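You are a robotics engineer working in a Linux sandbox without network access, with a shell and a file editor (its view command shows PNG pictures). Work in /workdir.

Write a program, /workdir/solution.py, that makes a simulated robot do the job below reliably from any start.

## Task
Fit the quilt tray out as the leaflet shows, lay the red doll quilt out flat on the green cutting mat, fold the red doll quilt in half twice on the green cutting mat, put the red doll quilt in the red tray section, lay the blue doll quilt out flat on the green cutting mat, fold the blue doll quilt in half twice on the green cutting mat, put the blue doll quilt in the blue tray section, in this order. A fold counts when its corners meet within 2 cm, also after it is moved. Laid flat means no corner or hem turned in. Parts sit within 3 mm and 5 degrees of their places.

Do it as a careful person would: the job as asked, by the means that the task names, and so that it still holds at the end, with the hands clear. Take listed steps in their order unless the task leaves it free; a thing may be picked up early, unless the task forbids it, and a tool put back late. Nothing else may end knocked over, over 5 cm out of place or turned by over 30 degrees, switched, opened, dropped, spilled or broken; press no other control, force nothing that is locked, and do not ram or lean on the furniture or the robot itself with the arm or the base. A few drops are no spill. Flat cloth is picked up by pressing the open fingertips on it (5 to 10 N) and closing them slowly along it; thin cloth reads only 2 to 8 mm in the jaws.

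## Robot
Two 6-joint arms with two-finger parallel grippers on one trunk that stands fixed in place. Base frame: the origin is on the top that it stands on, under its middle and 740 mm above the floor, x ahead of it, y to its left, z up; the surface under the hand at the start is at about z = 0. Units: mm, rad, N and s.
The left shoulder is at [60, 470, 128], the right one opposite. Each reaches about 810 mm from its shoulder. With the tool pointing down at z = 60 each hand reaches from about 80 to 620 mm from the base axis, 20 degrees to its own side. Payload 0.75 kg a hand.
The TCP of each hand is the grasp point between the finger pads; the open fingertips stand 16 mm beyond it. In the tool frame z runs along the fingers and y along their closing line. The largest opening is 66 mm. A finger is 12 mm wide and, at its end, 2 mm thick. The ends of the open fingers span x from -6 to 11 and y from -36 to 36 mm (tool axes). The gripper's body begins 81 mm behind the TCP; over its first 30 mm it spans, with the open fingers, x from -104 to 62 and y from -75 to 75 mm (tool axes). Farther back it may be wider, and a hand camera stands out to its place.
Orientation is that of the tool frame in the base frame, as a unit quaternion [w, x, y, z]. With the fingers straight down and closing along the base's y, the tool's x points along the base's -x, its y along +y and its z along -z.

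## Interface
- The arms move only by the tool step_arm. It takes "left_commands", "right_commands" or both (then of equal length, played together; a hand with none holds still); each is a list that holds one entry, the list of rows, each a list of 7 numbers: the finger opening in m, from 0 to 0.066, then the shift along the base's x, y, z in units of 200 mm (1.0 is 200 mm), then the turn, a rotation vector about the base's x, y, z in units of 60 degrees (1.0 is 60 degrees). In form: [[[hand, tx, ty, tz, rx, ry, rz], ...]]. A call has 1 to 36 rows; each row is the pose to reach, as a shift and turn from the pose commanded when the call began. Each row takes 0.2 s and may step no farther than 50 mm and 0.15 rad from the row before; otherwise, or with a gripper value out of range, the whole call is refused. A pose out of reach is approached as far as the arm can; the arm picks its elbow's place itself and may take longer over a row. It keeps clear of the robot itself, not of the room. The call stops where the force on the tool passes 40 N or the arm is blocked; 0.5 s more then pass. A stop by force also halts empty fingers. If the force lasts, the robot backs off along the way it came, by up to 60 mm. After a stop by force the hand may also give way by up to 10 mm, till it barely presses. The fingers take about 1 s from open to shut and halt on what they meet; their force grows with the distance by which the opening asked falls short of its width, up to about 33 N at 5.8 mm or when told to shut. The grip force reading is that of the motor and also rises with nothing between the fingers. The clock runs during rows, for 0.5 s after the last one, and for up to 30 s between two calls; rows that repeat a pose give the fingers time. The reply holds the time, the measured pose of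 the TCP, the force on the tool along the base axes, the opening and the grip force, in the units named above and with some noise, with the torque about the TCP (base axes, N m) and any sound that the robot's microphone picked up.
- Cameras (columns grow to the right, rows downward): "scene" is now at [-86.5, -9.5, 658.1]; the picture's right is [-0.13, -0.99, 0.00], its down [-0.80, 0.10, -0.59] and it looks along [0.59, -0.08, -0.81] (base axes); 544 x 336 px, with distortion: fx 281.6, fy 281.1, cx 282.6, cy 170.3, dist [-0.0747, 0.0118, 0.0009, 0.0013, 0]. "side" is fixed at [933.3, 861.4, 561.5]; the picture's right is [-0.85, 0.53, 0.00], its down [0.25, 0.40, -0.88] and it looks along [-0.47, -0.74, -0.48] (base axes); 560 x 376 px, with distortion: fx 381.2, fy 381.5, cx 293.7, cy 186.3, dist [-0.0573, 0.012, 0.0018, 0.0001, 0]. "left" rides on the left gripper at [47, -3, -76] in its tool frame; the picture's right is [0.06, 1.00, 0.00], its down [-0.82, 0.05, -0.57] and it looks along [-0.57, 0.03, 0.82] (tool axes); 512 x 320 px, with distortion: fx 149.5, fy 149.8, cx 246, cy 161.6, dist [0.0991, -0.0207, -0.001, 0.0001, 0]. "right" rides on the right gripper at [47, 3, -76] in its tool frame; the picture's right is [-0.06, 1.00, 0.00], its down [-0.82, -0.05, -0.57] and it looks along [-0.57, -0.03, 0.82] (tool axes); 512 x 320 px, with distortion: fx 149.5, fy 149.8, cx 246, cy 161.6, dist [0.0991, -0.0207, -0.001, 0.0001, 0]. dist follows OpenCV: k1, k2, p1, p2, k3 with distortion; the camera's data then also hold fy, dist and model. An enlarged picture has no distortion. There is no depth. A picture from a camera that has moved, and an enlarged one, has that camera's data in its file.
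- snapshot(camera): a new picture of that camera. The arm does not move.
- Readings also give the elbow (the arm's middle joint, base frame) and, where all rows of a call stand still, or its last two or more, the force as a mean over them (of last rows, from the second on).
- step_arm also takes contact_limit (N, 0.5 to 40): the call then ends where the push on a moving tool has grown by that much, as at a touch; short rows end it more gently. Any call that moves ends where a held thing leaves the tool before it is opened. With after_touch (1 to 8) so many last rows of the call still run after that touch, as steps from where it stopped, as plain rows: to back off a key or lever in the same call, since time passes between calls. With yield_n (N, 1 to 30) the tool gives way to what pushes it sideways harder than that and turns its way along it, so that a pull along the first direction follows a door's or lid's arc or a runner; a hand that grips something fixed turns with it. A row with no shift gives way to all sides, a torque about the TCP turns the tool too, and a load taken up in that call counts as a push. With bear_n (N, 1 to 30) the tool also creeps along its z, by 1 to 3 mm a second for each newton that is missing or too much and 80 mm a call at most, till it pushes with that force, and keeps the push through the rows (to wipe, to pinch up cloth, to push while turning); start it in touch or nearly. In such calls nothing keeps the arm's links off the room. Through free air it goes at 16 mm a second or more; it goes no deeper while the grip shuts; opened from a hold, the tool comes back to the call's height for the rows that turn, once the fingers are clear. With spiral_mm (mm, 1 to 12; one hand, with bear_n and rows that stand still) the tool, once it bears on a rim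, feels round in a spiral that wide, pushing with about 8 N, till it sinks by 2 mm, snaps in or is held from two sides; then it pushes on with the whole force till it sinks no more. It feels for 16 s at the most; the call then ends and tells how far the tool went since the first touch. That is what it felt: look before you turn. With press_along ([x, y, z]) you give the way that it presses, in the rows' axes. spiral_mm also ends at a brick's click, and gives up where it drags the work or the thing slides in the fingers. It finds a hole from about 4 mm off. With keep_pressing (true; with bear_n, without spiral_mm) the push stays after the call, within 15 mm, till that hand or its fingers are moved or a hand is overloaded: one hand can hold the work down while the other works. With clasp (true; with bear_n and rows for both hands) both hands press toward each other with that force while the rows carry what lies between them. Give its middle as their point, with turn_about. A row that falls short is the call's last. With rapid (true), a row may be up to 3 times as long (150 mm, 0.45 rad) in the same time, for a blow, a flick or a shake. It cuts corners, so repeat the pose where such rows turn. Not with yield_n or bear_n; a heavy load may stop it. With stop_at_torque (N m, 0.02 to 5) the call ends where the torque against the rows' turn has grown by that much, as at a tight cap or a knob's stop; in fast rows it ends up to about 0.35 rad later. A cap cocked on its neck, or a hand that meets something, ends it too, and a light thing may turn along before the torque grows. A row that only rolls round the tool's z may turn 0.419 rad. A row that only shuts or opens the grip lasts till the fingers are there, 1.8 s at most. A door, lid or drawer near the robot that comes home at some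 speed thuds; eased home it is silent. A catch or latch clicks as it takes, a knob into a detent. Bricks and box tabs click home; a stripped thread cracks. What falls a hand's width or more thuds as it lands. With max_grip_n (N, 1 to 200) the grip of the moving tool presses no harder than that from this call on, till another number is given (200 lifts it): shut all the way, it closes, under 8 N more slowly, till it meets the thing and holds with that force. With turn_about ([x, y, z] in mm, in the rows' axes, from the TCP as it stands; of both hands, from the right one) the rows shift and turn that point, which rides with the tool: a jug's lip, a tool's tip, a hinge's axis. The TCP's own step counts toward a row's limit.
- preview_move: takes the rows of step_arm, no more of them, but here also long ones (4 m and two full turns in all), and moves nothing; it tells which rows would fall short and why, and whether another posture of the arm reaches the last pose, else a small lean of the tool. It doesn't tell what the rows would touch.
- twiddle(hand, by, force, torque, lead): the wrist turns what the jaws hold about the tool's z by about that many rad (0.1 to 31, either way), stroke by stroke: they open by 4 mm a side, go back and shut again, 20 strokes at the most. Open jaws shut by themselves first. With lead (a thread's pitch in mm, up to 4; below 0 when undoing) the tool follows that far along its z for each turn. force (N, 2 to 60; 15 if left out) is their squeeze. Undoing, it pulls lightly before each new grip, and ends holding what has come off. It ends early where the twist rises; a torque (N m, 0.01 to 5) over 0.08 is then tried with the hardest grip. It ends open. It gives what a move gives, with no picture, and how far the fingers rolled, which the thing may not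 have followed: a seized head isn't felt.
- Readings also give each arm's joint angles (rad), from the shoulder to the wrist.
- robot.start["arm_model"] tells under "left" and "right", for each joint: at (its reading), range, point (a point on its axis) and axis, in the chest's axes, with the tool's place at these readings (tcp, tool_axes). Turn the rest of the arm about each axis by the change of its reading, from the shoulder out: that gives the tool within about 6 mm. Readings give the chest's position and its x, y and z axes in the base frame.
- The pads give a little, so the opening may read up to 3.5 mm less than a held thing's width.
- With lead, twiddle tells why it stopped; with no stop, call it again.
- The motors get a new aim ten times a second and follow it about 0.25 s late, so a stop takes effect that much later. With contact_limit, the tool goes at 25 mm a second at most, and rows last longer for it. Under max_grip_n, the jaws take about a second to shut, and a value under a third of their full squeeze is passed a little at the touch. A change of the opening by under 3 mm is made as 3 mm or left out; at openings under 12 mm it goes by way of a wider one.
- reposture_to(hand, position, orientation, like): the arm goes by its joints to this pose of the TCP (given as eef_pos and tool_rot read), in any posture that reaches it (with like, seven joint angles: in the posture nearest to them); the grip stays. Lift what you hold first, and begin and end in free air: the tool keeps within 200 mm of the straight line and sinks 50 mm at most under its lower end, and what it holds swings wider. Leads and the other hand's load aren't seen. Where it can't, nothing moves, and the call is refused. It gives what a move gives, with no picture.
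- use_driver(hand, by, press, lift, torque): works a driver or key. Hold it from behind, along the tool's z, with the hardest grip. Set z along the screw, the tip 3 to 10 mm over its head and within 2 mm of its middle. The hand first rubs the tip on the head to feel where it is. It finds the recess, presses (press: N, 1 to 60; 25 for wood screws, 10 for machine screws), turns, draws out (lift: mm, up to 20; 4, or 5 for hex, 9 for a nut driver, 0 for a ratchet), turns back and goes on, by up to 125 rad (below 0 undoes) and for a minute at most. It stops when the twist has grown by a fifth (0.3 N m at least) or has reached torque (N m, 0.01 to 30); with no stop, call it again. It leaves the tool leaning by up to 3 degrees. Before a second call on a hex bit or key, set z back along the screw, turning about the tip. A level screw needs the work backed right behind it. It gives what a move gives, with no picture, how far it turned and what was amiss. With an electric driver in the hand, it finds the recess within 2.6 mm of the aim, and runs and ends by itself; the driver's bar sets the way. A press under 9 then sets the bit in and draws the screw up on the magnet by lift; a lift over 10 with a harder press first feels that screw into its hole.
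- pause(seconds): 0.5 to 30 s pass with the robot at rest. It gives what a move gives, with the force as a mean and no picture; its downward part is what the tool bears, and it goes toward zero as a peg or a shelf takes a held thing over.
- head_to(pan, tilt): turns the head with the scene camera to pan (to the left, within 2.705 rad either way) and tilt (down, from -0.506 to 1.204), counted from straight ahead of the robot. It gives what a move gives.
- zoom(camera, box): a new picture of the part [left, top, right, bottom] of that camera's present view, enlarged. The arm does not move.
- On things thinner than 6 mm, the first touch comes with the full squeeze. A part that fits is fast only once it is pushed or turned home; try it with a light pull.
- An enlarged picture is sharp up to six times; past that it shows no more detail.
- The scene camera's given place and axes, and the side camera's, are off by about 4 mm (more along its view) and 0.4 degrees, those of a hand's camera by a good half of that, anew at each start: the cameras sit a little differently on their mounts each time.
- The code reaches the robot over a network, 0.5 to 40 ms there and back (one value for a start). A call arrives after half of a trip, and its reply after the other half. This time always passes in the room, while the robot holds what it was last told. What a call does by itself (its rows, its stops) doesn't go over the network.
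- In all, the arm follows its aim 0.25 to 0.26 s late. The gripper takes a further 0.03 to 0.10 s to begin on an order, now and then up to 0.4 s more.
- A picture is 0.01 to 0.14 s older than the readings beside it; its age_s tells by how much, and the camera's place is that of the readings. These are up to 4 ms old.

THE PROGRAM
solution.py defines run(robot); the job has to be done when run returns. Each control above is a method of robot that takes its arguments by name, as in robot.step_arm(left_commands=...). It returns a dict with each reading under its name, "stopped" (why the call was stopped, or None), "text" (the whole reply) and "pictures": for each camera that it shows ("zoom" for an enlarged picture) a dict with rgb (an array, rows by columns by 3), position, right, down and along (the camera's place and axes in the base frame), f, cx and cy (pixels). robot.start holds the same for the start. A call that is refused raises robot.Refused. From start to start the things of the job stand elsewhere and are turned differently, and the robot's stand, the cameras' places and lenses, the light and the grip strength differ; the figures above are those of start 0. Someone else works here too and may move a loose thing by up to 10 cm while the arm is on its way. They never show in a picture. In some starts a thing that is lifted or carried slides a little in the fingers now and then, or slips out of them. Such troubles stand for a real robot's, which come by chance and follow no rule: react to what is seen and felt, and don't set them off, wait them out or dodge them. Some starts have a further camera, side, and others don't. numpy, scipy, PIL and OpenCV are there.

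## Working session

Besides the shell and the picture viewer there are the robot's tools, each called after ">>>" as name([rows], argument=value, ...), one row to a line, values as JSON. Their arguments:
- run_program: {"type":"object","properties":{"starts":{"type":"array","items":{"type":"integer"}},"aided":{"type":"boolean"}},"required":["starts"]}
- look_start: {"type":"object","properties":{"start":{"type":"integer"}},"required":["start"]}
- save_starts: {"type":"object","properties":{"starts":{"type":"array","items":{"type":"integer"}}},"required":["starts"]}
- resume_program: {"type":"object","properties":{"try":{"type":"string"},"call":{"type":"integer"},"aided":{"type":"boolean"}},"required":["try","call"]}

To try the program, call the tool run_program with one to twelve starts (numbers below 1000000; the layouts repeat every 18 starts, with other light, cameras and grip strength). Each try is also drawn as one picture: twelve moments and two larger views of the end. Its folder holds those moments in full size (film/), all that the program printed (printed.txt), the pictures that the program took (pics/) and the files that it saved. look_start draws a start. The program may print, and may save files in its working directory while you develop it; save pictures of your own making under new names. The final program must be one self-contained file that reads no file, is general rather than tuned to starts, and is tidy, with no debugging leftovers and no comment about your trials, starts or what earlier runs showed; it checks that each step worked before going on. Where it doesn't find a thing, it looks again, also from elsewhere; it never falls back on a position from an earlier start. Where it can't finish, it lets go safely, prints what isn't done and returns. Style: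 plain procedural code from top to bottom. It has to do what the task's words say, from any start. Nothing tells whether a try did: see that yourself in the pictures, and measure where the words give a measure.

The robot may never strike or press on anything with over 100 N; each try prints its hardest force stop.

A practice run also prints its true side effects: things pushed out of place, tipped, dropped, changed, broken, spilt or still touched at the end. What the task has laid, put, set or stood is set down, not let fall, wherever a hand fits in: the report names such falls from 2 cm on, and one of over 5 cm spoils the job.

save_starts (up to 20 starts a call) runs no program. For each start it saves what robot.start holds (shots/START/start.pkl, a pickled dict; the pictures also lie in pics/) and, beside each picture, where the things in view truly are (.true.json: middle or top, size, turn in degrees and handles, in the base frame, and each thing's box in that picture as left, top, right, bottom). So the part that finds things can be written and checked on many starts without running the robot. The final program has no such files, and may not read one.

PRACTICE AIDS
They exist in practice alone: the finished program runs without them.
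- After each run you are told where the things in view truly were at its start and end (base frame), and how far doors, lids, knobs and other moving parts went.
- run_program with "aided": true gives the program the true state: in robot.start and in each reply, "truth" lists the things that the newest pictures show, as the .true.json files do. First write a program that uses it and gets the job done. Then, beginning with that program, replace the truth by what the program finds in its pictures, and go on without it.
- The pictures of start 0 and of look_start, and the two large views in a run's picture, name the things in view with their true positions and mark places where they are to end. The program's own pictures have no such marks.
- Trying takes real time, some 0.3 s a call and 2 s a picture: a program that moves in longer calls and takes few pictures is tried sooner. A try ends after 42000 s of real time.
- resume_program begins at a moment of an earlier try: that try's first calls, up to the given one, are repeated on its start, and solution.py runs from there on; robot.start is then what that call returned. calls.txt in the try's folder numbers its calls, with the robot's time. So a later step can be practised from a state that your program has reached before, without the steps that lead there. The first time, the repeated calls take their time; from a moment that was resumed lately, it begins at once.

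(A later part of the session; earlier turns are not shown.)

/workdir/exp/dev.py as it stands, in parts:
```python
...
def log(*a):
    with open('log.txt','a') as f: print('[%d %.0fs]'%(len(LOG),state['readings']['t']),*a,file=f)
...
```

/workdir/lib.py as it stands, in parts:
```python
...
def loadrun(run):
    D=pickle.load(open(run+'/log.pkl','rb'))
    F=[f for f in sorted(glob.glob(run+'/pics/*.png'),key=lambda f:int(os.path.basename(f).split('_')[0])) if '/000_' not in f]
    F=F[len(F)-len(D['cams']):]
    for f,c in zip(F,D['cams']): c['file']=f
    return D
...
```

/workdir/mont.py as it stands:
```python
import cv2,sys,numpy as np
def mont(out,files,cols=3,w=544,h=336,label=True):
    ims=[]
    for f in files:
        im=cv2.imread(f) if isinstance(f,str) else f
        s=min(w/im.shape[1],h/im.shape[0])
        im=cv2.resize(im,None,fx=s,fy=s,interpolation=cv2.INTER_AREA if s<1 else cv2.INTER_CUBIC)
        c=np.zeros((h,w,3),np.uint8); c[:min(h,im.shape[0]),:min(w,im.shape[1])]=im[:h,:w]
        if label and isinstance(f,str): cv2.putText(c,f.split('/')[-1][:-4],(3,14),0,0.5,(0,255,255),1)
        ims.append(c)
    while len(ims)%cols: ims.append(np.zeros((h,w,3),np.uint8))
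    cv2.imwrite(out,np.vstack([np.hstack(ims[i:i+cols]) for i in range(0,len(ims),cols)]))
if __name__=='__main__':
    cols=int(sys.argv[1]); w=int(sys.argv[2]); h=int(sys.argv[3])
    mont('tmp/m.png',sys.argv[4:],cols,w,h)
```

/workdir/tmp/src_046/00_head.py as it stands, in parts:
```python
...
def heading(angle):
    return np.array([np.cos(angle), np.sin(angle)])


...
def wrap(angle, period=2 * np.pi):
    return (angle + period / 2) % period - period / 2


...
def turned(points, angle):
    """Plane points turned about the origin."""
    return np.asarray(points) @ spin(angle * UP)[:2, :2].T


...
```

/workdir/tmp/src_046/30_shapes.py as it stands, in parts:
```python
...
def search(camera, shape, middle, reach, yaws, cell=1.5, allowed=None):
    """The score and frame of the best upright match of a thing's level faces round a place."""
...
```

View /workdir/tmp/m.png

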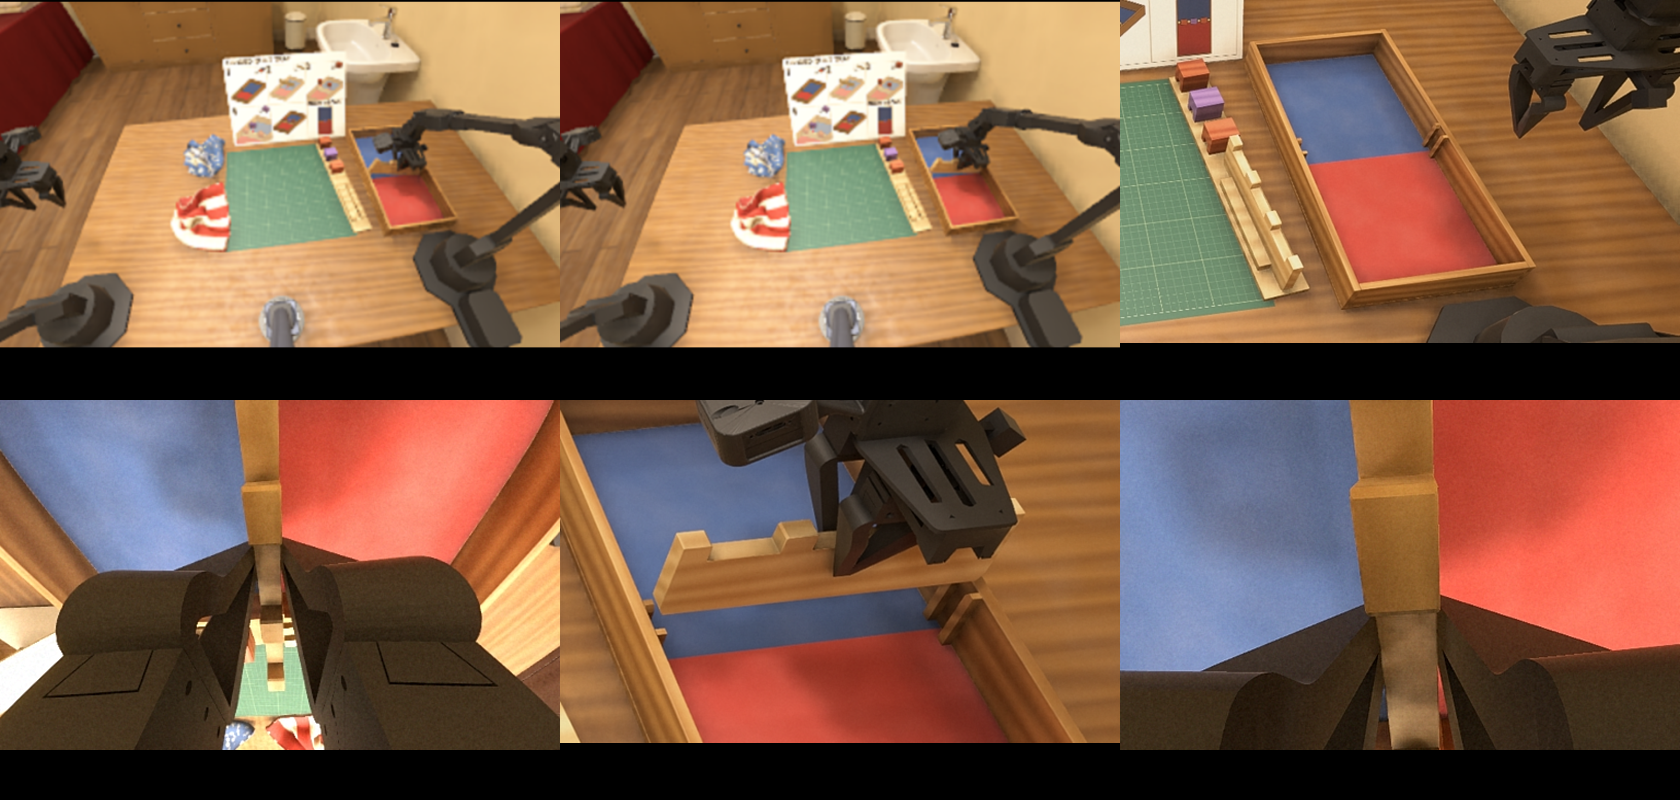

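```bash
cd /workdir; grep -n "def block_shape" -B32 -A16 src/30_shapes.py; cat lib.py; python3 - <<'E'
from lib import *
D=loadrun('runs/049_start43')
print(D['cams'][40]['truth'][1]); print(D['cams'][40]['truth'][2]); print(D['cams'][40]['truth'][0])
E
```

```text
42-
43-def shape_of(edges, boxes, tops, spacing):
44-    """A thing's points along its edges, its solid boxes and its level faces (z, box, colour, outlined)."""
45-    points, directions = [], []
46-    for start, end in np.array(edges, float):
47-        count = max(2, int(np.linalg.norm(end - start) / spacing))
48-        points += [start + (end - start) * (index + 1) / (count + 1) for index in range(count)]
49-        directions += [unit(end - start)] * count
50-    boxes = np.array(boxes, float).reshape(-1, 3, 2)
51-    return {"points": np.array(points), "directions": np.array(directions), "boxes": boxes, "tops": tops,
52-            "radius": float(np.hypot(*abs(boxes[:, :2]).max((0, 2))))}
53-
54-
55-def tray_shape():
56-    edges = rim(203, 106, 50) + rim(195, 98, 50) + rim(195, 98, FLOOR) + [((0, -92, FLOOR), (0, 92, FLOOR))] * 2
57-    walls = [(-203, 203, 98, 106, 0, 50), (-203, 203, -106, -98, 0, 50), (195, 203, -106, 106, 0, 50),
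58-             (-203, -195, -106, 106, 0, 50), (-203, 203, -106, 106, 0, FLOOR)]
59-    tops = [(50, (-203, 203, -106, 106), None, True), (50, (-195, 195, -98, 98), None, True),
60-            (FLOOR, (-150, 0, -65, 65), "red", False), (FLOOR, (0, 150, -65, 65), "blue", False)]
61-    return shape_of(edges, walls, tops, 5.0)
62-
63-
64-def divider_shape():
65-    teeth = [(-97, -81), (-39, -21), (21, 39), (81, 97)]
66-    crest = [point for low, high in teeth
67-             for point in ((low, 0, NOTCH), (low, 0, 56), (high, 0, 56), (high, 0, NOTCH))]
68-    boxes = [(-97, 97, -6, 6, 0, NOTCH)] + [(low, high, -6, 6, 0, 56) for low, high in teeth]
69-    tops = [(56, (low, high, -6, 6), "pale", True) for low, high in teeth]
70-    tops += [(NOTCH, (middle - 14, middle + 14, -6, 6), "pale", False) for middle in (-60, 0, 60)]
71-    return shape_of(prism([(-97, 0, 0), *crest[1:-1], (97, 0, 0)], (0, 6, 0)), boxes, tops, 2.5)
72-
73-
74:def block_shape(colour):
75-    profile = [(0, v, z) for v, z in ((-16, 0), (-7, 0), (-7, GROOVE), (7, GROOVE), (7, 0),
76-                                      (16, 0), (16, 32), (-16, 32))]
77-    boxes = [(-20, 20, -16, 16, GROOVE, 32), (-20, 20, 7, 16, 0, 32), (-20, 20, -16, -7, 0, 32)]
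78-    return shape_of(prism(profile, (20, 0, 0)), boxes, [(32, (-20, 20, -16, 16), colour, True)], 1.5)
79-
80-
81-def likeness(camera, rgb, colour):
82-    """How well pixels match a colour, from 0 to 1; the mat serves as the white balance."""
83-    middle, spread = COLOURS[colour]
84-    return np.exp(-0.5 * (((tones(rgb) - camera["mat colour"] - middle) / spread) ** 2).sum(-1))
85-
86-
87-def box_means(image, box, half, reach):
88-    """An image's mean over a box (in cells from its middle), for all shifts up to a reach."""
89-    sums, size = cv2.integral(image.astype(np.float32)), 2 * reach + 1
90-    top, bottom, left, right = np.round(box).astype(int) + half - reach + [0, 1, 0, 1]
# offline access to the sources
import glob,pickle,json,os,sys
for _f in sorted(glob.glob('/workdir/src/[0-8]*.py')): exec(compile(open(_f).read(),_f,'exec'))
np.set_printoptions(precision=2,suppress=True,linewidth=200)
from mont import mont
def loadpic(f):
    c=json.load(open(f[:-4]+'.json')); c={k:(np.array(v) if isinstance(v,list) else v) for k,v in c.items()}
    c['rgb']=cv2.imread(f)[:,:,::-1].copy(); return c
def loadrun(run):
    D=pickle.load(open(run+'/log.pkl','rb'))
    F=[f for f in sorted(glob.glob(run+'/pics/*.png'),key=lambda f:int(os.path.basename(f).split('_')[0])) if '/000_' not in f]
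    F=F[len(F)-len(D['cams']):]
    for f,c in zip(F,D['cams']): c['file']=f
    return D
def camof(c): return {**c['cam'],'rgb':cv2.imread(c['file'])[:,:,::-1].copy()}
{'name': 'tray divider', 'centre': [385.0, -359.0, 34.0], 'size': [194.0, 12.0, 56.0], 'yaw': 90.0, 'tilt': 0, 'foot_top_z': [6.0, 62.0]}
{'name': 'cedar block', 'centre': [425.0, -195.0, 24.0], 'size': [32.0, 40.0, 32.0], 'yaw': -1.0, 'tilt': 0, 'foot_top_z': [8.0, 40.0]}
{'name': 'oak quilt tray', 'centre': [385.0, -360.0, 25.0], 'size': [212.0, 406.0, 50.0], 'yaw': -90.0, 'tilt': 0, 'foot_top_z': [0.0, 50.0]}
```

```bash
cd /workdir; cat > an5.py <<'E'
import re,sys
from lib import *
for run in sorted(glob.glob('runs/049_start*'))+sorted(glob.glob('runs/038_start*')):
    D=loadrun(run); L=open(run+'/log.txt').read().split('\n')
    for i,l in enumerate(L):
        if 'push_home ...' in l:
            n=int(l[1:].split()[0]); name=l.split('...')[1].strip()
            stops=[]
            for m in L[i+1:]:
                if 'push_home ->' in m: break
                if 'move right' in m: stops.append([float(x) for x in re.search(r'err \(([^|]*)\|',m).group(1).split()])
            cs=[c for c in D['cams'] if c['n']<=n][-4:]
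            c=cs[-1]; T=[t for k in cs[::-1] for t in k['truth']]
            tip=c['tools']['right'][0]
            P=[t for t in T if name.split()[0] in t['name'] and np.linalg.norm(np.array(t['centre'][:2])-tip[:2])<25 and t['centre'][2]>60]
            R=[t for t in T if t['name']==('oak quilt tray' if name=='divider' else 'tray divider')]
            if not P or not R: print(run,name,'?'); continue
            d=np.array(P[0]['centre'])-R[0]['centre']; yaw=np.radians(R[0]['yaw'])
            a=heading(yaw); a=a*np.sign(a[1]); along=d[:2]@a; along-=round(along/60)*60; across=d[:2]@turned(a,-np.pi/2)
            goal=[float(x) for x in re.search(r'right \(([^|]*)\|',L[i+1]).group(1).split()]
            mv=np.array(goal)+stops[0]-tip
            print(run[5:],name[:5],'hover along %5.1f across %5.1f yaw %4.0f tilt %2d'%(along,across,wrap(np.radians(P[0]['yaw']-R[0]['yaw']),np.pi/2)*57.3,P[0]['tilt']),'| at stop along %5.1f across %5.1f'%(along+mv[1],across+mv[0]),'h',[round(s[2]) for s in stops][:6])
E
python3 an5.py
```

```text
049_start33 divid hover along   2.0 across  -2.0 yaw    0 tilt  0 | at stop along   0.1 across  -1.4 h [21, 21, 21, 20, 18, 18]
049_start33 divid hover along   5.1 across  -2.9 yaw    0 tilt  1 | at stop along   6.6 across  -1.8 h [18, 18, 18, 19, 19, 19]
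049_start33 divid hover along   3.1 across  -2.9 yaw    0 tilt  0 | at stop along   0.8 across  -0.9 h [22, 22, 22, 21, 20, 20]
049_start34 divid hover along   1.0 across  -0.0 yaw    0 tilt  1 | at stop along  -0.0 across  -0.2 h [2]
049_start34 cedar hover along   0.0 across  -0.1 yaw    0 tilt  1 | at stop along   0.1 across   0.1 h [3]
049_start34 cedar hover along  -1.0 across   0.1 yaw    0 tilt  0 | at stop along  -1.7 across   1.2 h [14, 14, 12, 13, 5]
049_start34 laven hover along  -2.1 across  -1.9 yaw    0 tilt  1 | at stop along  -1.7 across  -1.0 h [1]
049_start35 divid hover along   1.0 across   0.0 yaw    0 tilt  0 | at stop along   0.1 across  -1.1 h [2]
049_start35 cedar hover along   0.0 across   0.0 yaw    0 tilt  0 | at stop along   0.1 across  -0.2 h [2]
049_start35 cedar hover along   1.0 across   1.0 yaw    0 tilt  0 | at stop along   0.1 across   0.2 h [3]
049_start35 laven hover along   1.0 across   0.0 yaw    0 tilt  2 | at stop along  -0.3 across  -0.4 h [4]
049_start36 divid hover along   1.1 across  -0.9 yaw    0 tilt  0 | at stop along  -0.5 across  -0.5 h [2]
049_start36 cedar hover along   1.1 across   0.2 yaw    0 tilt  0 | at stop along  -0.7 across  -0.6 h [2]
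049_start36 cedar hover along  -1.1 across  -0.2 yaw   -1 tilt  1 | at stop along   0.7 across  -0.2 h [3]
049_start36 laven hover along  -1.1 across   0.9 yaw   -1 tilt  1 | at stop along  -1.2 across  -0.0 h [4]
049_start37 divid hover along   1.0 across  -0.0 yaw    0 tilt  0 | at stop along  -1.1 across  -0.5 h [2]
049_start37 cedar hover along   0.0 across  -0.0 yaw    0 tilt  1 | at stop along  -1.2 across  -1.4 h [3]
049_start37 cedar hover along   0.0 across   1.0 yaw    0 tilt  2 | at stop along   1.2 across   0.4 h [4]
049_start37 laven hover along   1.0 across  -1.0 yaw    1 tilt  1 | at stop along  -0.6 across  -0.7 h [2]
049_start38 divid hover along   1.0 across  -0.0 yaw    0 tilt  0 | at stop along  -0.8 across  -0.2 h [1]
049_start38 cedar hover along   0.0 across   1.0 yaw    0 tilt  0 | at stop along  -0.1 across   0.2 h [3]
049_start38 cedar hover along  -1.0 across   0.1 yaw   -1 tilt  0 | at stop along  -0.9 across  -0.3 h [2]
049_start38 laven hover along  -1.0 across   0.0 yaw   -1 tilt  0 | at stop along  -0.5 across  -0.5 h [3]
049_start39 divid hover along   2.0 across  -1.0 yaw    0 tilt  0 | at stop along   0.4 across  -0.8 h [1]
049_start39 cedar hover along   0.0 across   1.0 yaw    0 tilt  0 | at stop along  -0.2 across   1.2 h [4]
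049_start39 cedar hover along  -2.0 across  -1.0 yaw   -1 tilt  0 | at stop along  -0.7 across  -1.7 h [4]
049_start39 laven hover along  -2.0 across   1.0 yaw    0 tilt  1 | at stop along  -1.6 across   1.0 h [15, 6, 6, 6, -2]
049_start39 laven hover along   0.0 across   1.0 yaw   -1 tilt  1 | at stop along   0.2 across   0.8 h [3]
049_start40 divid hover along   1.0 across  -1.0 yaw    0 tilt  0 | at stop along   0.9 across  -1.2 h [7, 5, 5, 2]
049_start40 cedar hover along  -1.0 across   1.0 yaw    1 tilt  0 | at stop along   0.2 across  -1.1 h [4]
049_start40 cedar hover along  -0.0 across   0.0 yaw    0 tilt  0 | at stop along  -0.9 across   0.1 h [3]
049_start40 laven hover along   0.0 across   2.0 yaw    0 tilt  1 | at stop along   0.0 across  -0.7 h [12, 10, 6, 3]
049_start41 divid hover along   0.0 across   0.0 yaw    0 tilt  0 | at stop along  -1.4 across  -0.1 h [2]
049_start41 cedar hover along   0.0 across  -0.0 yaw    0 tilt  1 | at stop along  -1.1 across  -0.3 h [13, 14, 12, 11, 10, 10]
049_start41 cedar hover along   1.0 across  -0.1 yaw    0 tilt  1 | at stop along   0.3 across  -0.3 h [2]
049_start41 cedar hover along   0.0 across   1.0 yaw    0 tilt  0 | at stop along  -0.4 across  -0.0 h [2]
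049_start41 laven hover along   0.0 across   0.0 yaw    0 tilt  1 | at stop along  -2.6 across   0.0 h [13, 1]
049_start42 divid hover along   3.0 across  -2.0 yaw    0 tilt  0 | at stop along   1.4 across  -1.2 h [2]
049_start42 cedar hover along   0.0 across   0.0 yaw    0 tilt  0 | at stop along   0.1 across  -1.3 h [3]
049_start42 cedar hover along   0.0 across  -1.0 yaw    0 tilt  1 | at stop along  -1.0 across  -1.3 h [2]
049_start42 laven hover along  -1.0 across  -0.0 yaw   -1 tilt  0 | at stop along  -1.4 across  -0.8 h [2]
049_start43 divid hover along   0.0 across  -1.0 yaw    0 tilt  1 | at stop along   1.1 across  -0.0 h [1]
049_start43 cedar hover along  -1.0 across   0.0 yaw    0 tilt  1 | at stop along  -0.6 across  -1.0 h [2]
049_start43 cedar hover along  -3.0 across   2.0 yaw    0 tilt  1 | at stop along  -0.3 across   0.5 h [14, 20, 20, 20, 8, 9]
049_start43 cedar hover along  -2.0 across  -0.0 yaw    0 tilt  0 | at stop along  -4.0 across  -0.9 h [15, 11, 3]
049_start43 laven hover along   2.0 across  -2.0 yaw   -1 tilt  1 | at stop along   0.5 across  -1.0 h [2]
049_start44 divid hover along   1.9 across  -3.1 yaw    0 tilt  1 | at stop along   0.1 across  -1.5 h [2]
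049_start44 cedar hover along   0.0 across  -0.1 yaw    0 tilt  1 | at stop along  -0.3 across  -0.8 h [4]
049_start44 cedar hover along   0.0 across   1.1 yaw    0 tilt  1 | at stop along  -0.3 across  -0.1 h [3]
049_start44 laven hover along  -1.0 across   0.0 yaw    0 tilt  1 | at stop along  -3.0 across  -1.1 h [15, 12, 7, 6, 6, 11]
049_start44 laven hover along   2.0 across   0.9 yaw    0 tilt  1 | at stop along   0.9 across   0.5 h [2]
038_start0 divid hover along   1.0 across   0.1 yaw    0 tilt  0 | at stop along   0.2 across   0.1 h [1]
038_start0 cedar hover along   5.5 across  -7.6 yaw    0 tilt  1 | at stop along   4.8 across  -6.5 h [16, 7]
038_start0 cedar hover along   4.5 across  -7.6 yaw    1 tilt  1 | at stop along   6.2 across  -8.5 h [15, 6]
038_start0 cedar hover along   5.5 across  -7.6 yaw    0 tilt  1 | at stop along   5.6 across  -7.6 h [16, 7]
038_start0 cedar hover along  -3.5 across  -8.1 yaw    0 tilt  4 | at stop along  -3.0 across  -8.9 h [17, 15]
038_start0 cedar hover along  -0.9 across   0.1 yaw    0 tilt  1 | at stop along  -1.7 across  -1.1 h [14]
038_start1 divid hover along   0.0 across   0.0 yaw    0 tilt  0 | at stop along  -0.3 across  -1.1 h [2]
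038_start1 cedar hover along   0.0 across  -0.0 yaw    0 tilt  0 | at stop along  -1.0 across   0.4 h [3]
038_start1 cedar hover along   0.0 across   1.0 yaw    0 tilt  0 | at stop along  -0.4 across  -0.4 h [3]
038_start1 laven hover along  -1.0 across   1.0 yaw    1 tilt  1 | at stop along  -1.1 across   0.2 h [4]
038_start3 divid hover along   1.0 across   0.0 yaw    0 tilt  0 | at stop along   0.1 across  -0.2 h [2]
038_start3 cedar hover along   0.0 across   1.0 yaw   -1 tilt  1 | at stop along  -0.4 across   1.0 h [2]
038_start3 cedar hover along   0.0 across  -0.0 yaw   -1 tilt  1 | at stop along  -0.7 across  -0.6 h [13]
038_start3 laven hover along   0.0 across   0.0 yaw    0 tilt  0 | at stop along   0.3 across   0.4 h [2]
038_start4 divid hover along   1.0 across  -1.0 yaw    0 tilt  0 | at stop along  -0.1 across  -1.0 h [1]
038_start4 cedar hover along   1.0 across  -1.0 yaw    0 tilt  2 | at stop along  -0.8 across   0.1 h [3]
038_start4 cedar hover along   0.0 across  -0.0 yaw   -1 tilt  1 | at stop along   0.9 across  -0.8 h [2]
038_start4 laven hover along  -0.0 across  -1.0 yaw    0 tilt  1 | at stop along   0.2 across  -1.3 h [1]
038_start5 divid hover along  -0.0 across  -1.0 yaw    0 tilt  0 | at stop along   0.4 across  -0.3 h [2]
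038_start5 cedar hover along  -1.0 across  -0.0 yaw    0 tilt  0 | at stop along  -0.8 across   1.1 h [3]
038_start5 cedar hover along  -1.0 across   0.1 yaw    0 tilt  1 | at stop along  -1.4 across  -0.0 h [2]
038_start5 laven hover along  -1.0 across   1.0 yaw   -1 tilt  0 | at stop along  -1.0 across  -0.5 h [1]
038_start6 divid hover along   2.0 across   0.0 yaw    0 tilt  0 | at stop along   1.2 across  -0.3 h [2]
038_start6 cedar hover along  -1.0 across   1.0 yaw    0 tilt  0 | at stop along  -1.9 across   0.1 h [4]
038_start6 cedar hover along  -1.0 across   1.0 yaw    0 tilt  1 | at stop along  -1.2 across   0.6 h [4]
038_start6 laven hover along   3.0 across  -3.0 yaw   -1 tilt  0 | at stop along   2.9 across  -3.5 h [23, 9]
038_start6 laven hover along   3.0 across  -4.0 yaw    0 tilt  4 | at stop along   3.5 across  -2.3 h [21, 10]
038_start6 laven hover along   2.0 across  -4.0 yaw   -1 tilt  4 | at stop along   2.6 across  -5.9 h [22, 16]
038_start6 laven hover along   0.0 across   1.0 yaw   -1 tilt  1 | at stop along   0.1 across  -0.0 h [10]
038_start7 divid hover along   0.0 across  -1.0 yaw    0 tilt  0 | at stop along  -0.5 across  -1.1 h [1]
038_start7 cedar hover along   0.0 across   0.0 yaw    0 tilt  1 | at stop along  -1.9 across  -0.3 h [2]
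038_start7 cedar hover along   0.0 across   1.0 yaw   -1 tilt  1 | at stop along  -0.0 across   0.5 h [2]
038_start7 laven hover along  -1.0 across  -0.0 yaw   -1 tilt  1 | at stop along  -1.1 across   0.0 h [3]
038_start8 divid hover along   1.0 across  -1.0 yaw    0 tilt  0 | at stop along  -0.2 across  -1.4 h [2]
038_start8 cedar hover along   0.1 across   0.9 yaw    0 tilt  0 | at stop along  -0.8 across  -0.2 h [4]
038_start8 cedar hover along   0.0 across   1.1 yaw    0 tilt  1 | at stop along  -0.5 across  -1.0 h [13]
038_start8 laven hover along  -2.0 across   0.1 yaw   -1 tilt  1 | at stop along  -1.9 across  -0.6 h [14, 7]
038_start8 laven hover along  -1.1 across  -2.0 yaw    0 tilt 16 | at stop along  -0.9 across  -1.7 h [8, 6]
038_start8 laven hover along  -1.1 across  -2.0 yaw    0 tilt 16 | at stop along  -3.1 across  -0.5 h [7, 5]
038_start8 laven hover along  -3.0 across  -0.9 yaw    0 tilt 18 | at stop along  -3.7 across  -0.7 h [6]
```

```bash
cd /workdir; grep -n "fit_part ... lav" runs/049_start43/log.txt; awk '/fit_part ... lav/{p=1} p' runs/049_start43/log.txt | grep -v "pic " | awk '/push_home \.\.\./{p=1} p' | cut -c1-190 | head -70; awk '/fit_part ... lav/{exit} {a[NR]=$0} END{for(i=NR-32;i<=NR;i++)print a[i]}' runs/049_start43/log.txt | grep -v "pic " | cut -c1-190
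```

```text
722:[226 348s] fit_part ... lavender block 0.0
[256 392s] push_home ... lavender block 0.0
[257 398s]   move right (386.6 -361.8 46.1 | 89.8 -0.1 -1.5) err (0.4 -1.2 2.3 | 0.1 0.7 0.1) F [2.8, 1.2, 2.3] gap 31.1 stopped in row 13 (right hand): the force on the tool changed by as m
[258 399s]   hold right {'bear_n': 12} (388.5 -362.6 46.8 | 89.9 1.2 -1.0) F [-6.5, -2.0, 16.6] gap 31.1 33.0 
[258 399s] push_home -> True
[259 400s]   hold right {} (388.7 -362.2 41.8 | 89.9 0.8 -1.1) F [1.1, 0.3, 3.1] gap 54.1 0.0 
[260 402s]   move right (388.7 -362.2 104.0 | 89.9 0.8 -1.1) err (0.8 1.1 1.5 | -0.3 0.3 0.0) F [0.5, 0.0, -4.4] gap 54.1 
[260 402s] part_at_seat ... lavender block 0.0
[261 402s]     fit r229 1 q 0.70 [386.9 -361.3 -0.0 | yaw 0.2 tilt 0.1 -0.1] moved (0.5 1.2 -0.2 | -0.0 -0.0 0.2)
[262 402s]     fit r229 1 q 0.67 [386.1 -362.2 -0.1 | yaw -0.1 tilt 0.1 -0.0] moved (-0.3 0.3 -0.2 | 0.0 -0.0 -0.1)
[264 402s]     fit r97 2 q 0.33 [386.6 -362.2 4.5 | yaw 89.7 tilt -0.2 0.2] moved (0.5 0.0 -0.1 | 0.0 0.0 -0.1)
[264 402s]     fit r26 2 q 0.40 [387.7 -362.6 36.1 | yaw 90.4 tilt 0.2 -0.2] moved (0.1 -0.9 -0.5 | -0.4 -0.4 0.6)
[264 402s]     fit r26 2 q 0.25 [387.9 -363.3 40.8 | yaw 90.2 tilt -2.3 -0.1] moved (-0.7 -1.2 -0.8 | -0.3 2.1 0.4)
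[264 402s]     fit r26 2 q 0.18 [388.1 -362.5 46.1 | yaw 90.0 tilt 0.3 0.5] moved (0.1 -1.3 -0.5 | 0.3 -0.5 0.2)
[264 402s]     fit r26 2 q 0.14 [387.6 -358.3 40.9 | yaw 88.7 tilt 14.9 0.5] moved (-0.1 -0.8 -1.8 | 0.1 0.7 -1.0)
[264 402s]     fit r26 2 q 0.26 [387.8 -366.7 40.4 | yaw 90.6 tilt -15.7 -0.3] moved (0.6 -1.1 -2.2 | -0.7 -0.3 0.7)
[264 402s] part_at_seat -> None False
[264 402s] find_part ... lavender block
[265 402s]     fit r26 1 q 0.65 [411.7 -378.2 8.7 | yaw 88.7 tilt -0.1 -0.0] moved (0.5 -0.5 0.7 | -0.0 0.1 -0.7)
[265 402s] find_part -> [411.7 -378.2 8.7 | yaw 88.7 tilt -0.1 -0.0]
[265 402s] take ... lavender block
[266 404s]   move right (411.7 -378.2 54.7 | 88.7 0.0 0.0) err (1.8 -0.7 18.0 | 0.7 1.3 0.7) F [-2.8, 0.6, 4.8] gap 50.5 stopped in row 4 (right hand): the force on the tool passed its limit
[267 404s]     fit r26 1 q 0.02 [411.9 -379.2 8.6 | yaw 89.1 tilt -0.1 -0.0] moved (-1.0 -0.2 -0.0 | 0.0 -0.0 0.4)
[267 404s] take -> None
[268 408s]   move right (250.0 -490.0 200.0 | 0.0 0.0 0.0) err (3.6 3.2 9.7 | 0.3 -0.1 -1.6) F [5.6, 0.3, 3.1] gap 50.2 
[268 408s] find_part ... lavender block
[269 408s]     fit r26 1 q 0.71 [411.9 -377.5 8.2 | yaw 90.4 tilt -0.1 -0.0] moved (1.2 -0.7 0.2 | -0.0 0.1 1.1)
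[269 408s] find_part -> [411.9 -377.5 8.2 | yaw 90.4 tilt -0.1 -0.0]
[269 408s] take ... lavender block
[270 413s]   move right (411.9 -377.5 54.2 | 90.4 0.0 0.0) err (11.2 0.9 18.5 | 0.1 1.8 1.1) F [2.1, 1.2, 4.4] gap 50.2 stopped in row 17 (right hand): the force on the tool passed its limit
[271 413s]     fit r26 1 q 0.03 [413.3 -376.7 8.2 | yaw 90.7 tilt -0.1 0.0] moved (0.7 -1.4 -0.0 | 0.0 0.0 0.3)
[271 413s] take -> None
[272 417s]   move right (250.0 -490.0 200.0 | 0.0 0.0 0.0) err (-1.0 1.7 5.8 | 0.2 -0.3 -0.9) F [4.7, 0.2, 2.9] gap 50.2 
[272 417s] find_part ... lavender block
[273 417s]     fit r26 1 q 0.73 [411.8 -377.6 8.1 | yaw 89.9 tilt -0.1 -0.0] moved (1.2 -0.6 0.1 | -0.0 0.1 0.6)
[273 417s] find_part -> [411.8 -377.6 8.1 | yaw 89.9 tilt -0.1 -0.0]
[273 417s] take ... lavender block
[274 422s]   move right (411.8 -377.6 54.1 | 89.9 0.0 0.0) err (6.1 0.1 18.6 | 0.2 1.2 1.0) F [-0.6, 0.8, 2.6] gap 50.2 stopped in row 17 (right hand): the force on the tool passed its limit
[275 422s]     fit r26 1 q 0.06 [413.6 -377.3 8.1 | yaw 90.7 tilt -0.1 0.0] moved (0.2 -1.9 -0.0 | 0.0 -0.0 0.7)
[275 422s] take -> None
[276 426s]   move right (250.0 -490.0 200.0 | 0.0 0.0 0.0) err (0.1 -0.7 4.0 | -0.0 -0.7 -0.8) F [4.1, -0.3, 1.9] gap 50.2 
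[276 426s] find_part ... lavender block
[277 426s]     fit r26 1 q 0.77 [411.7 -377.6 8.1 | yaw 90.0 tilt -0.1 0.0] moved (1.1 -0.5 0.1 | 0.0 0.1 0.6)
[277 426s] find_part -> [411.7 -377.6 8.1 | yaw 90.0 tilt -0.1 0.0]
[277 426s] take ... lavender block
[278 430s]   move right (411.7 -377.6 54.1 | 90.0 0.0 0.0) err (6.5 2.3 18.9 | 0.1 1.3 1.2) F [1.7, -0.3, 6.8] gap 50.4 stopped in row 17 (right hand): the force on the tool passed its limit
[279 430s]     fit r26 1 q 0.01 [412.6 -377.0 8.1 | yaw 90.1 tilt -0.1 0.0] moved (0.6 -1.0 0.0 | 0.0 0.0 0.1)
[279 430s] take -> None
[280 434s]   move right (250.0 -490.0 200.0 | 0.0 0.0 0.0) err (1.2 -0.7 4.3 | 0.1 -0.6 -0.9) F [4.3, 0.9, 2.5] gap 50.2 
[280 434s] find_part ... lavender block
[281 434s]     fit r26 1 q 0.73 [411.4 -377.8 7.7 | yaw 89.7 tilt -0.1 -0.0] moved (0.9 -0.2 -0.3 | -0.0 0.1 0.3)
[281 434s] find_part -> [411.4 -377.8 7.7 | yaw 89.7 tilt -0.1 -0.0]
[281 434s] take ... lavender block
[282 439s]   move right (411.4 -377.8 53.7 | 89.7 0.0 0.0) err (-3.8 0.3 18.2 | 0.0 -0.9 0.7) F [-3.1, -0.5, -0.4] gap 50.2 stopped in row 17 (right hand): the force on the tool passed its l
[283 439s]     fit r26 1 q 0.02 [411.6 -377.5 7.7 | yaw 89.4 tilt -0.1 -0.0] moved (0.3 -0.2 0.0 | 0.0 0.0 -0.2)
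[283 439s] take -> None
[284 443s]   move right (250.0 -490.0 200.0 | 0.0 0.0 0.0) err (3.6 1.6 8.9 | -0.4 -0.5 -1.4) F [5.1, -0.4, 2.4] gap 50.2 
[284 443s] Traceback (most recent call last):
  File "solution.py", line 1732, in run
    try: fn()
         ~~^^
  File "solution.py", line 1680, in do_job
    fit_out_tray()
    ~~~~~~~~~~~~^^
  File "solution.py", line 1070, in fit_out_tray
    fit_part(part, notch)
    ~~~~~~~~^^^^^^^^^^^^^
  File "solution.py", line 1748, in g
    r=fn(*a,**kw)
  File "solution.py", line 1063, in fit_part
    raise Unfinished(f"the {part['name']} could not be fitted")
[210 320s]     fit r26 2 q 0.20 [391.4 -427.9 60.9 | yaw 90.3 tilt -9.6 -0.2] moved (0.2 -0.1 1.5 | -0.1 -3.1 0.0)
[210 320s]     fit r26 2 q 0.12 [390.6 -415.5 61.6 | yaw 90.3 tilt -9.8 -0.2] moved (0.5 0.7 2.3 | -0.1 -2.9 -0.0)
[210 320s]     fit r26 2 q 0.06 [391.4 -422.2 56.5 | yaw 90.3 tilt -11.7 -0.1] moved (-0.2 -0.0 1.9 | -0.0 -0.9 0.0)
[210 320s]     fit r26 2 q 0.13 [391.4 -429.4 55.4 | yaw 90.4 tilt -14.4 -0.2] moved (-1.0 -0.0 0.7 | -0.1 1.9 0.1)
[210 320s]     fit r26 2 q 0.11 [391.2 -416.8 56.1 | yaw 90.3 tilt -13.9 -0.1] moved (-0.7 0.2 1.4 | -0.0 1.3 0.0)
[210 320s]     fit r97 2 q 0.50 [390.1 -362.7 3.7 | yaw 90.3 tilt 0.0 0.2] moved (-0.2 -0.2 -0.3 | 0.1 0.0 0.0)
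[210 320s] line_up -> [-2.2 0.7 15.7 | yaw 179.9 tilt -0.3 0.1]
[210 320s] push_home ... cedar block -60.0
[211 325s]   move right (391.4 -424.8 49.4 | 90.2 -0.3 -0.2) err (-0.4 -2.0 15.3 | 0.4 -0.3 0.0) F [-2.1, -0.5, -2.4] gap 30.8 stopped in row 10 (right hand): the force on the tool changed b
[214 333s]   settle right 3 calls (391.4 -423.1 70.7 | 90.2 -0.3 -0.2) err (0.8 -0.5 -0.4 | 0.3 -0.2 -0.1)
[215 335s]   move right (391.4 -423.1 49.4 | 90.2 -0.3 -0.2) err (-1.4 -0.9 11.0 | 0.0 -0.9 -0.1) F [0.2, -0.3, -3.7] gap 30.8 stopped in row 6 (right hand): the force on the tool changed by
[218 343s]   settle right 3 calls (391.4 -426.5 66.4 | 90.2 -0.3 -0.2) err (-4.5 3.2 -9.9 | 0.1 -1.1 0.3)
[219 345s]   move right (391.4 -426.5 49.4 | 90.2 -0.3 -0.2) err (-3.6 3.0 3.1 | 0.0 -1.1 0.2) F [1.0, 0.1, 1.4] gap 30.8 stopped in row 4 (right hand): the force on the tool changed by as m
[220 346s]   hold right {'bear_n': 12} (388.8 -423.4 51.8 | 90.1 -0.8 0.0) F [-5.6, -1.7, 23.1] gap 30.8 33.0 
[220 346s] push_home -> True
[221 347s]   hold right {} (390.1 -422.3 45.1 | 90.1 -0.7 0.1) F [2.4, 0.2, 2.5] gap 53.8 0.1 
[222 348s]   move right (390.1 -422.3 104.0 | 90.1 -0.7 0.1) err (0.9 1.1 1.5 | 0.4 -0.1 0.0) F [-0.1, -0.1, -5.7] gap 53.8 
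[222 348s] part_at_seat ... cedar block -60.0
[223 348s]     fit r229 1 q 0.74 [387.0 -361.5 -0.2 | yaw 0.2 tilt 0.1 -0.0] moved (-2.5 0.7 0.0 | -0.1 0.1 -0.2)
[224 348s]     fit r229 1 q 0.72 [387.1 -362.4 0.1 | yaw 0.1 tilt 0.1 0.2] moved (-2.5 -0.2 0.3 | 0.1 0.1 -0.3)
[226 348s]     fit r97 2 q 0.58 [386.8 -362.3 5.6 | yaw 90.0 tilt 0.1 0.2] moved (0.6 0.8 1.5 | -0.1 0.0 -0.0)
[226 348s]     fit r26 2 q 0.48 [387.2 -422.0 38.4 | yaw 90.2 tilt 0.1 -0.2] moved (0.3 -0.2 0.9 | -0.5 -0.1 0.2)
[226 348s]     fit r26 2 q 0.28 [388.6 -423.7 41.4 | yaw 89.9 tilt -2.0 -0.9] moved (-1.3 -1.6 -1.1 | -1.2 2.1 -0.1)
[226 348s]     fit r26 2 q 0.27 [387.4 -422.3 46.7 | yaw 90.3 tilt 1.8 2.3] moved (0.0 -0.4 -0.8 | 2.1 -1.8 0.3)
[226 348s]     fit r26 2 q 0.21 [386.8 -417.9 43.7 | yaw 89.2 tilt 15.3 0.4] moved (0.5 0.2 0.1 | -0.0 0.7 -0.7)
[226 348s]     fit r26 2 q 0.28 [387.3 -427.0 41.0 | yaw 90.6 tilt -16.8 1.2] moved (0.0 -0.4 -2.6 | 0.8 1.1 0.5)
[226 348s] part_at_seat -> [387.2 -422.0 38.4 | yaw 90.2 tilt 0.1 -0.2] True
[226 348s] fit_part -> None
```

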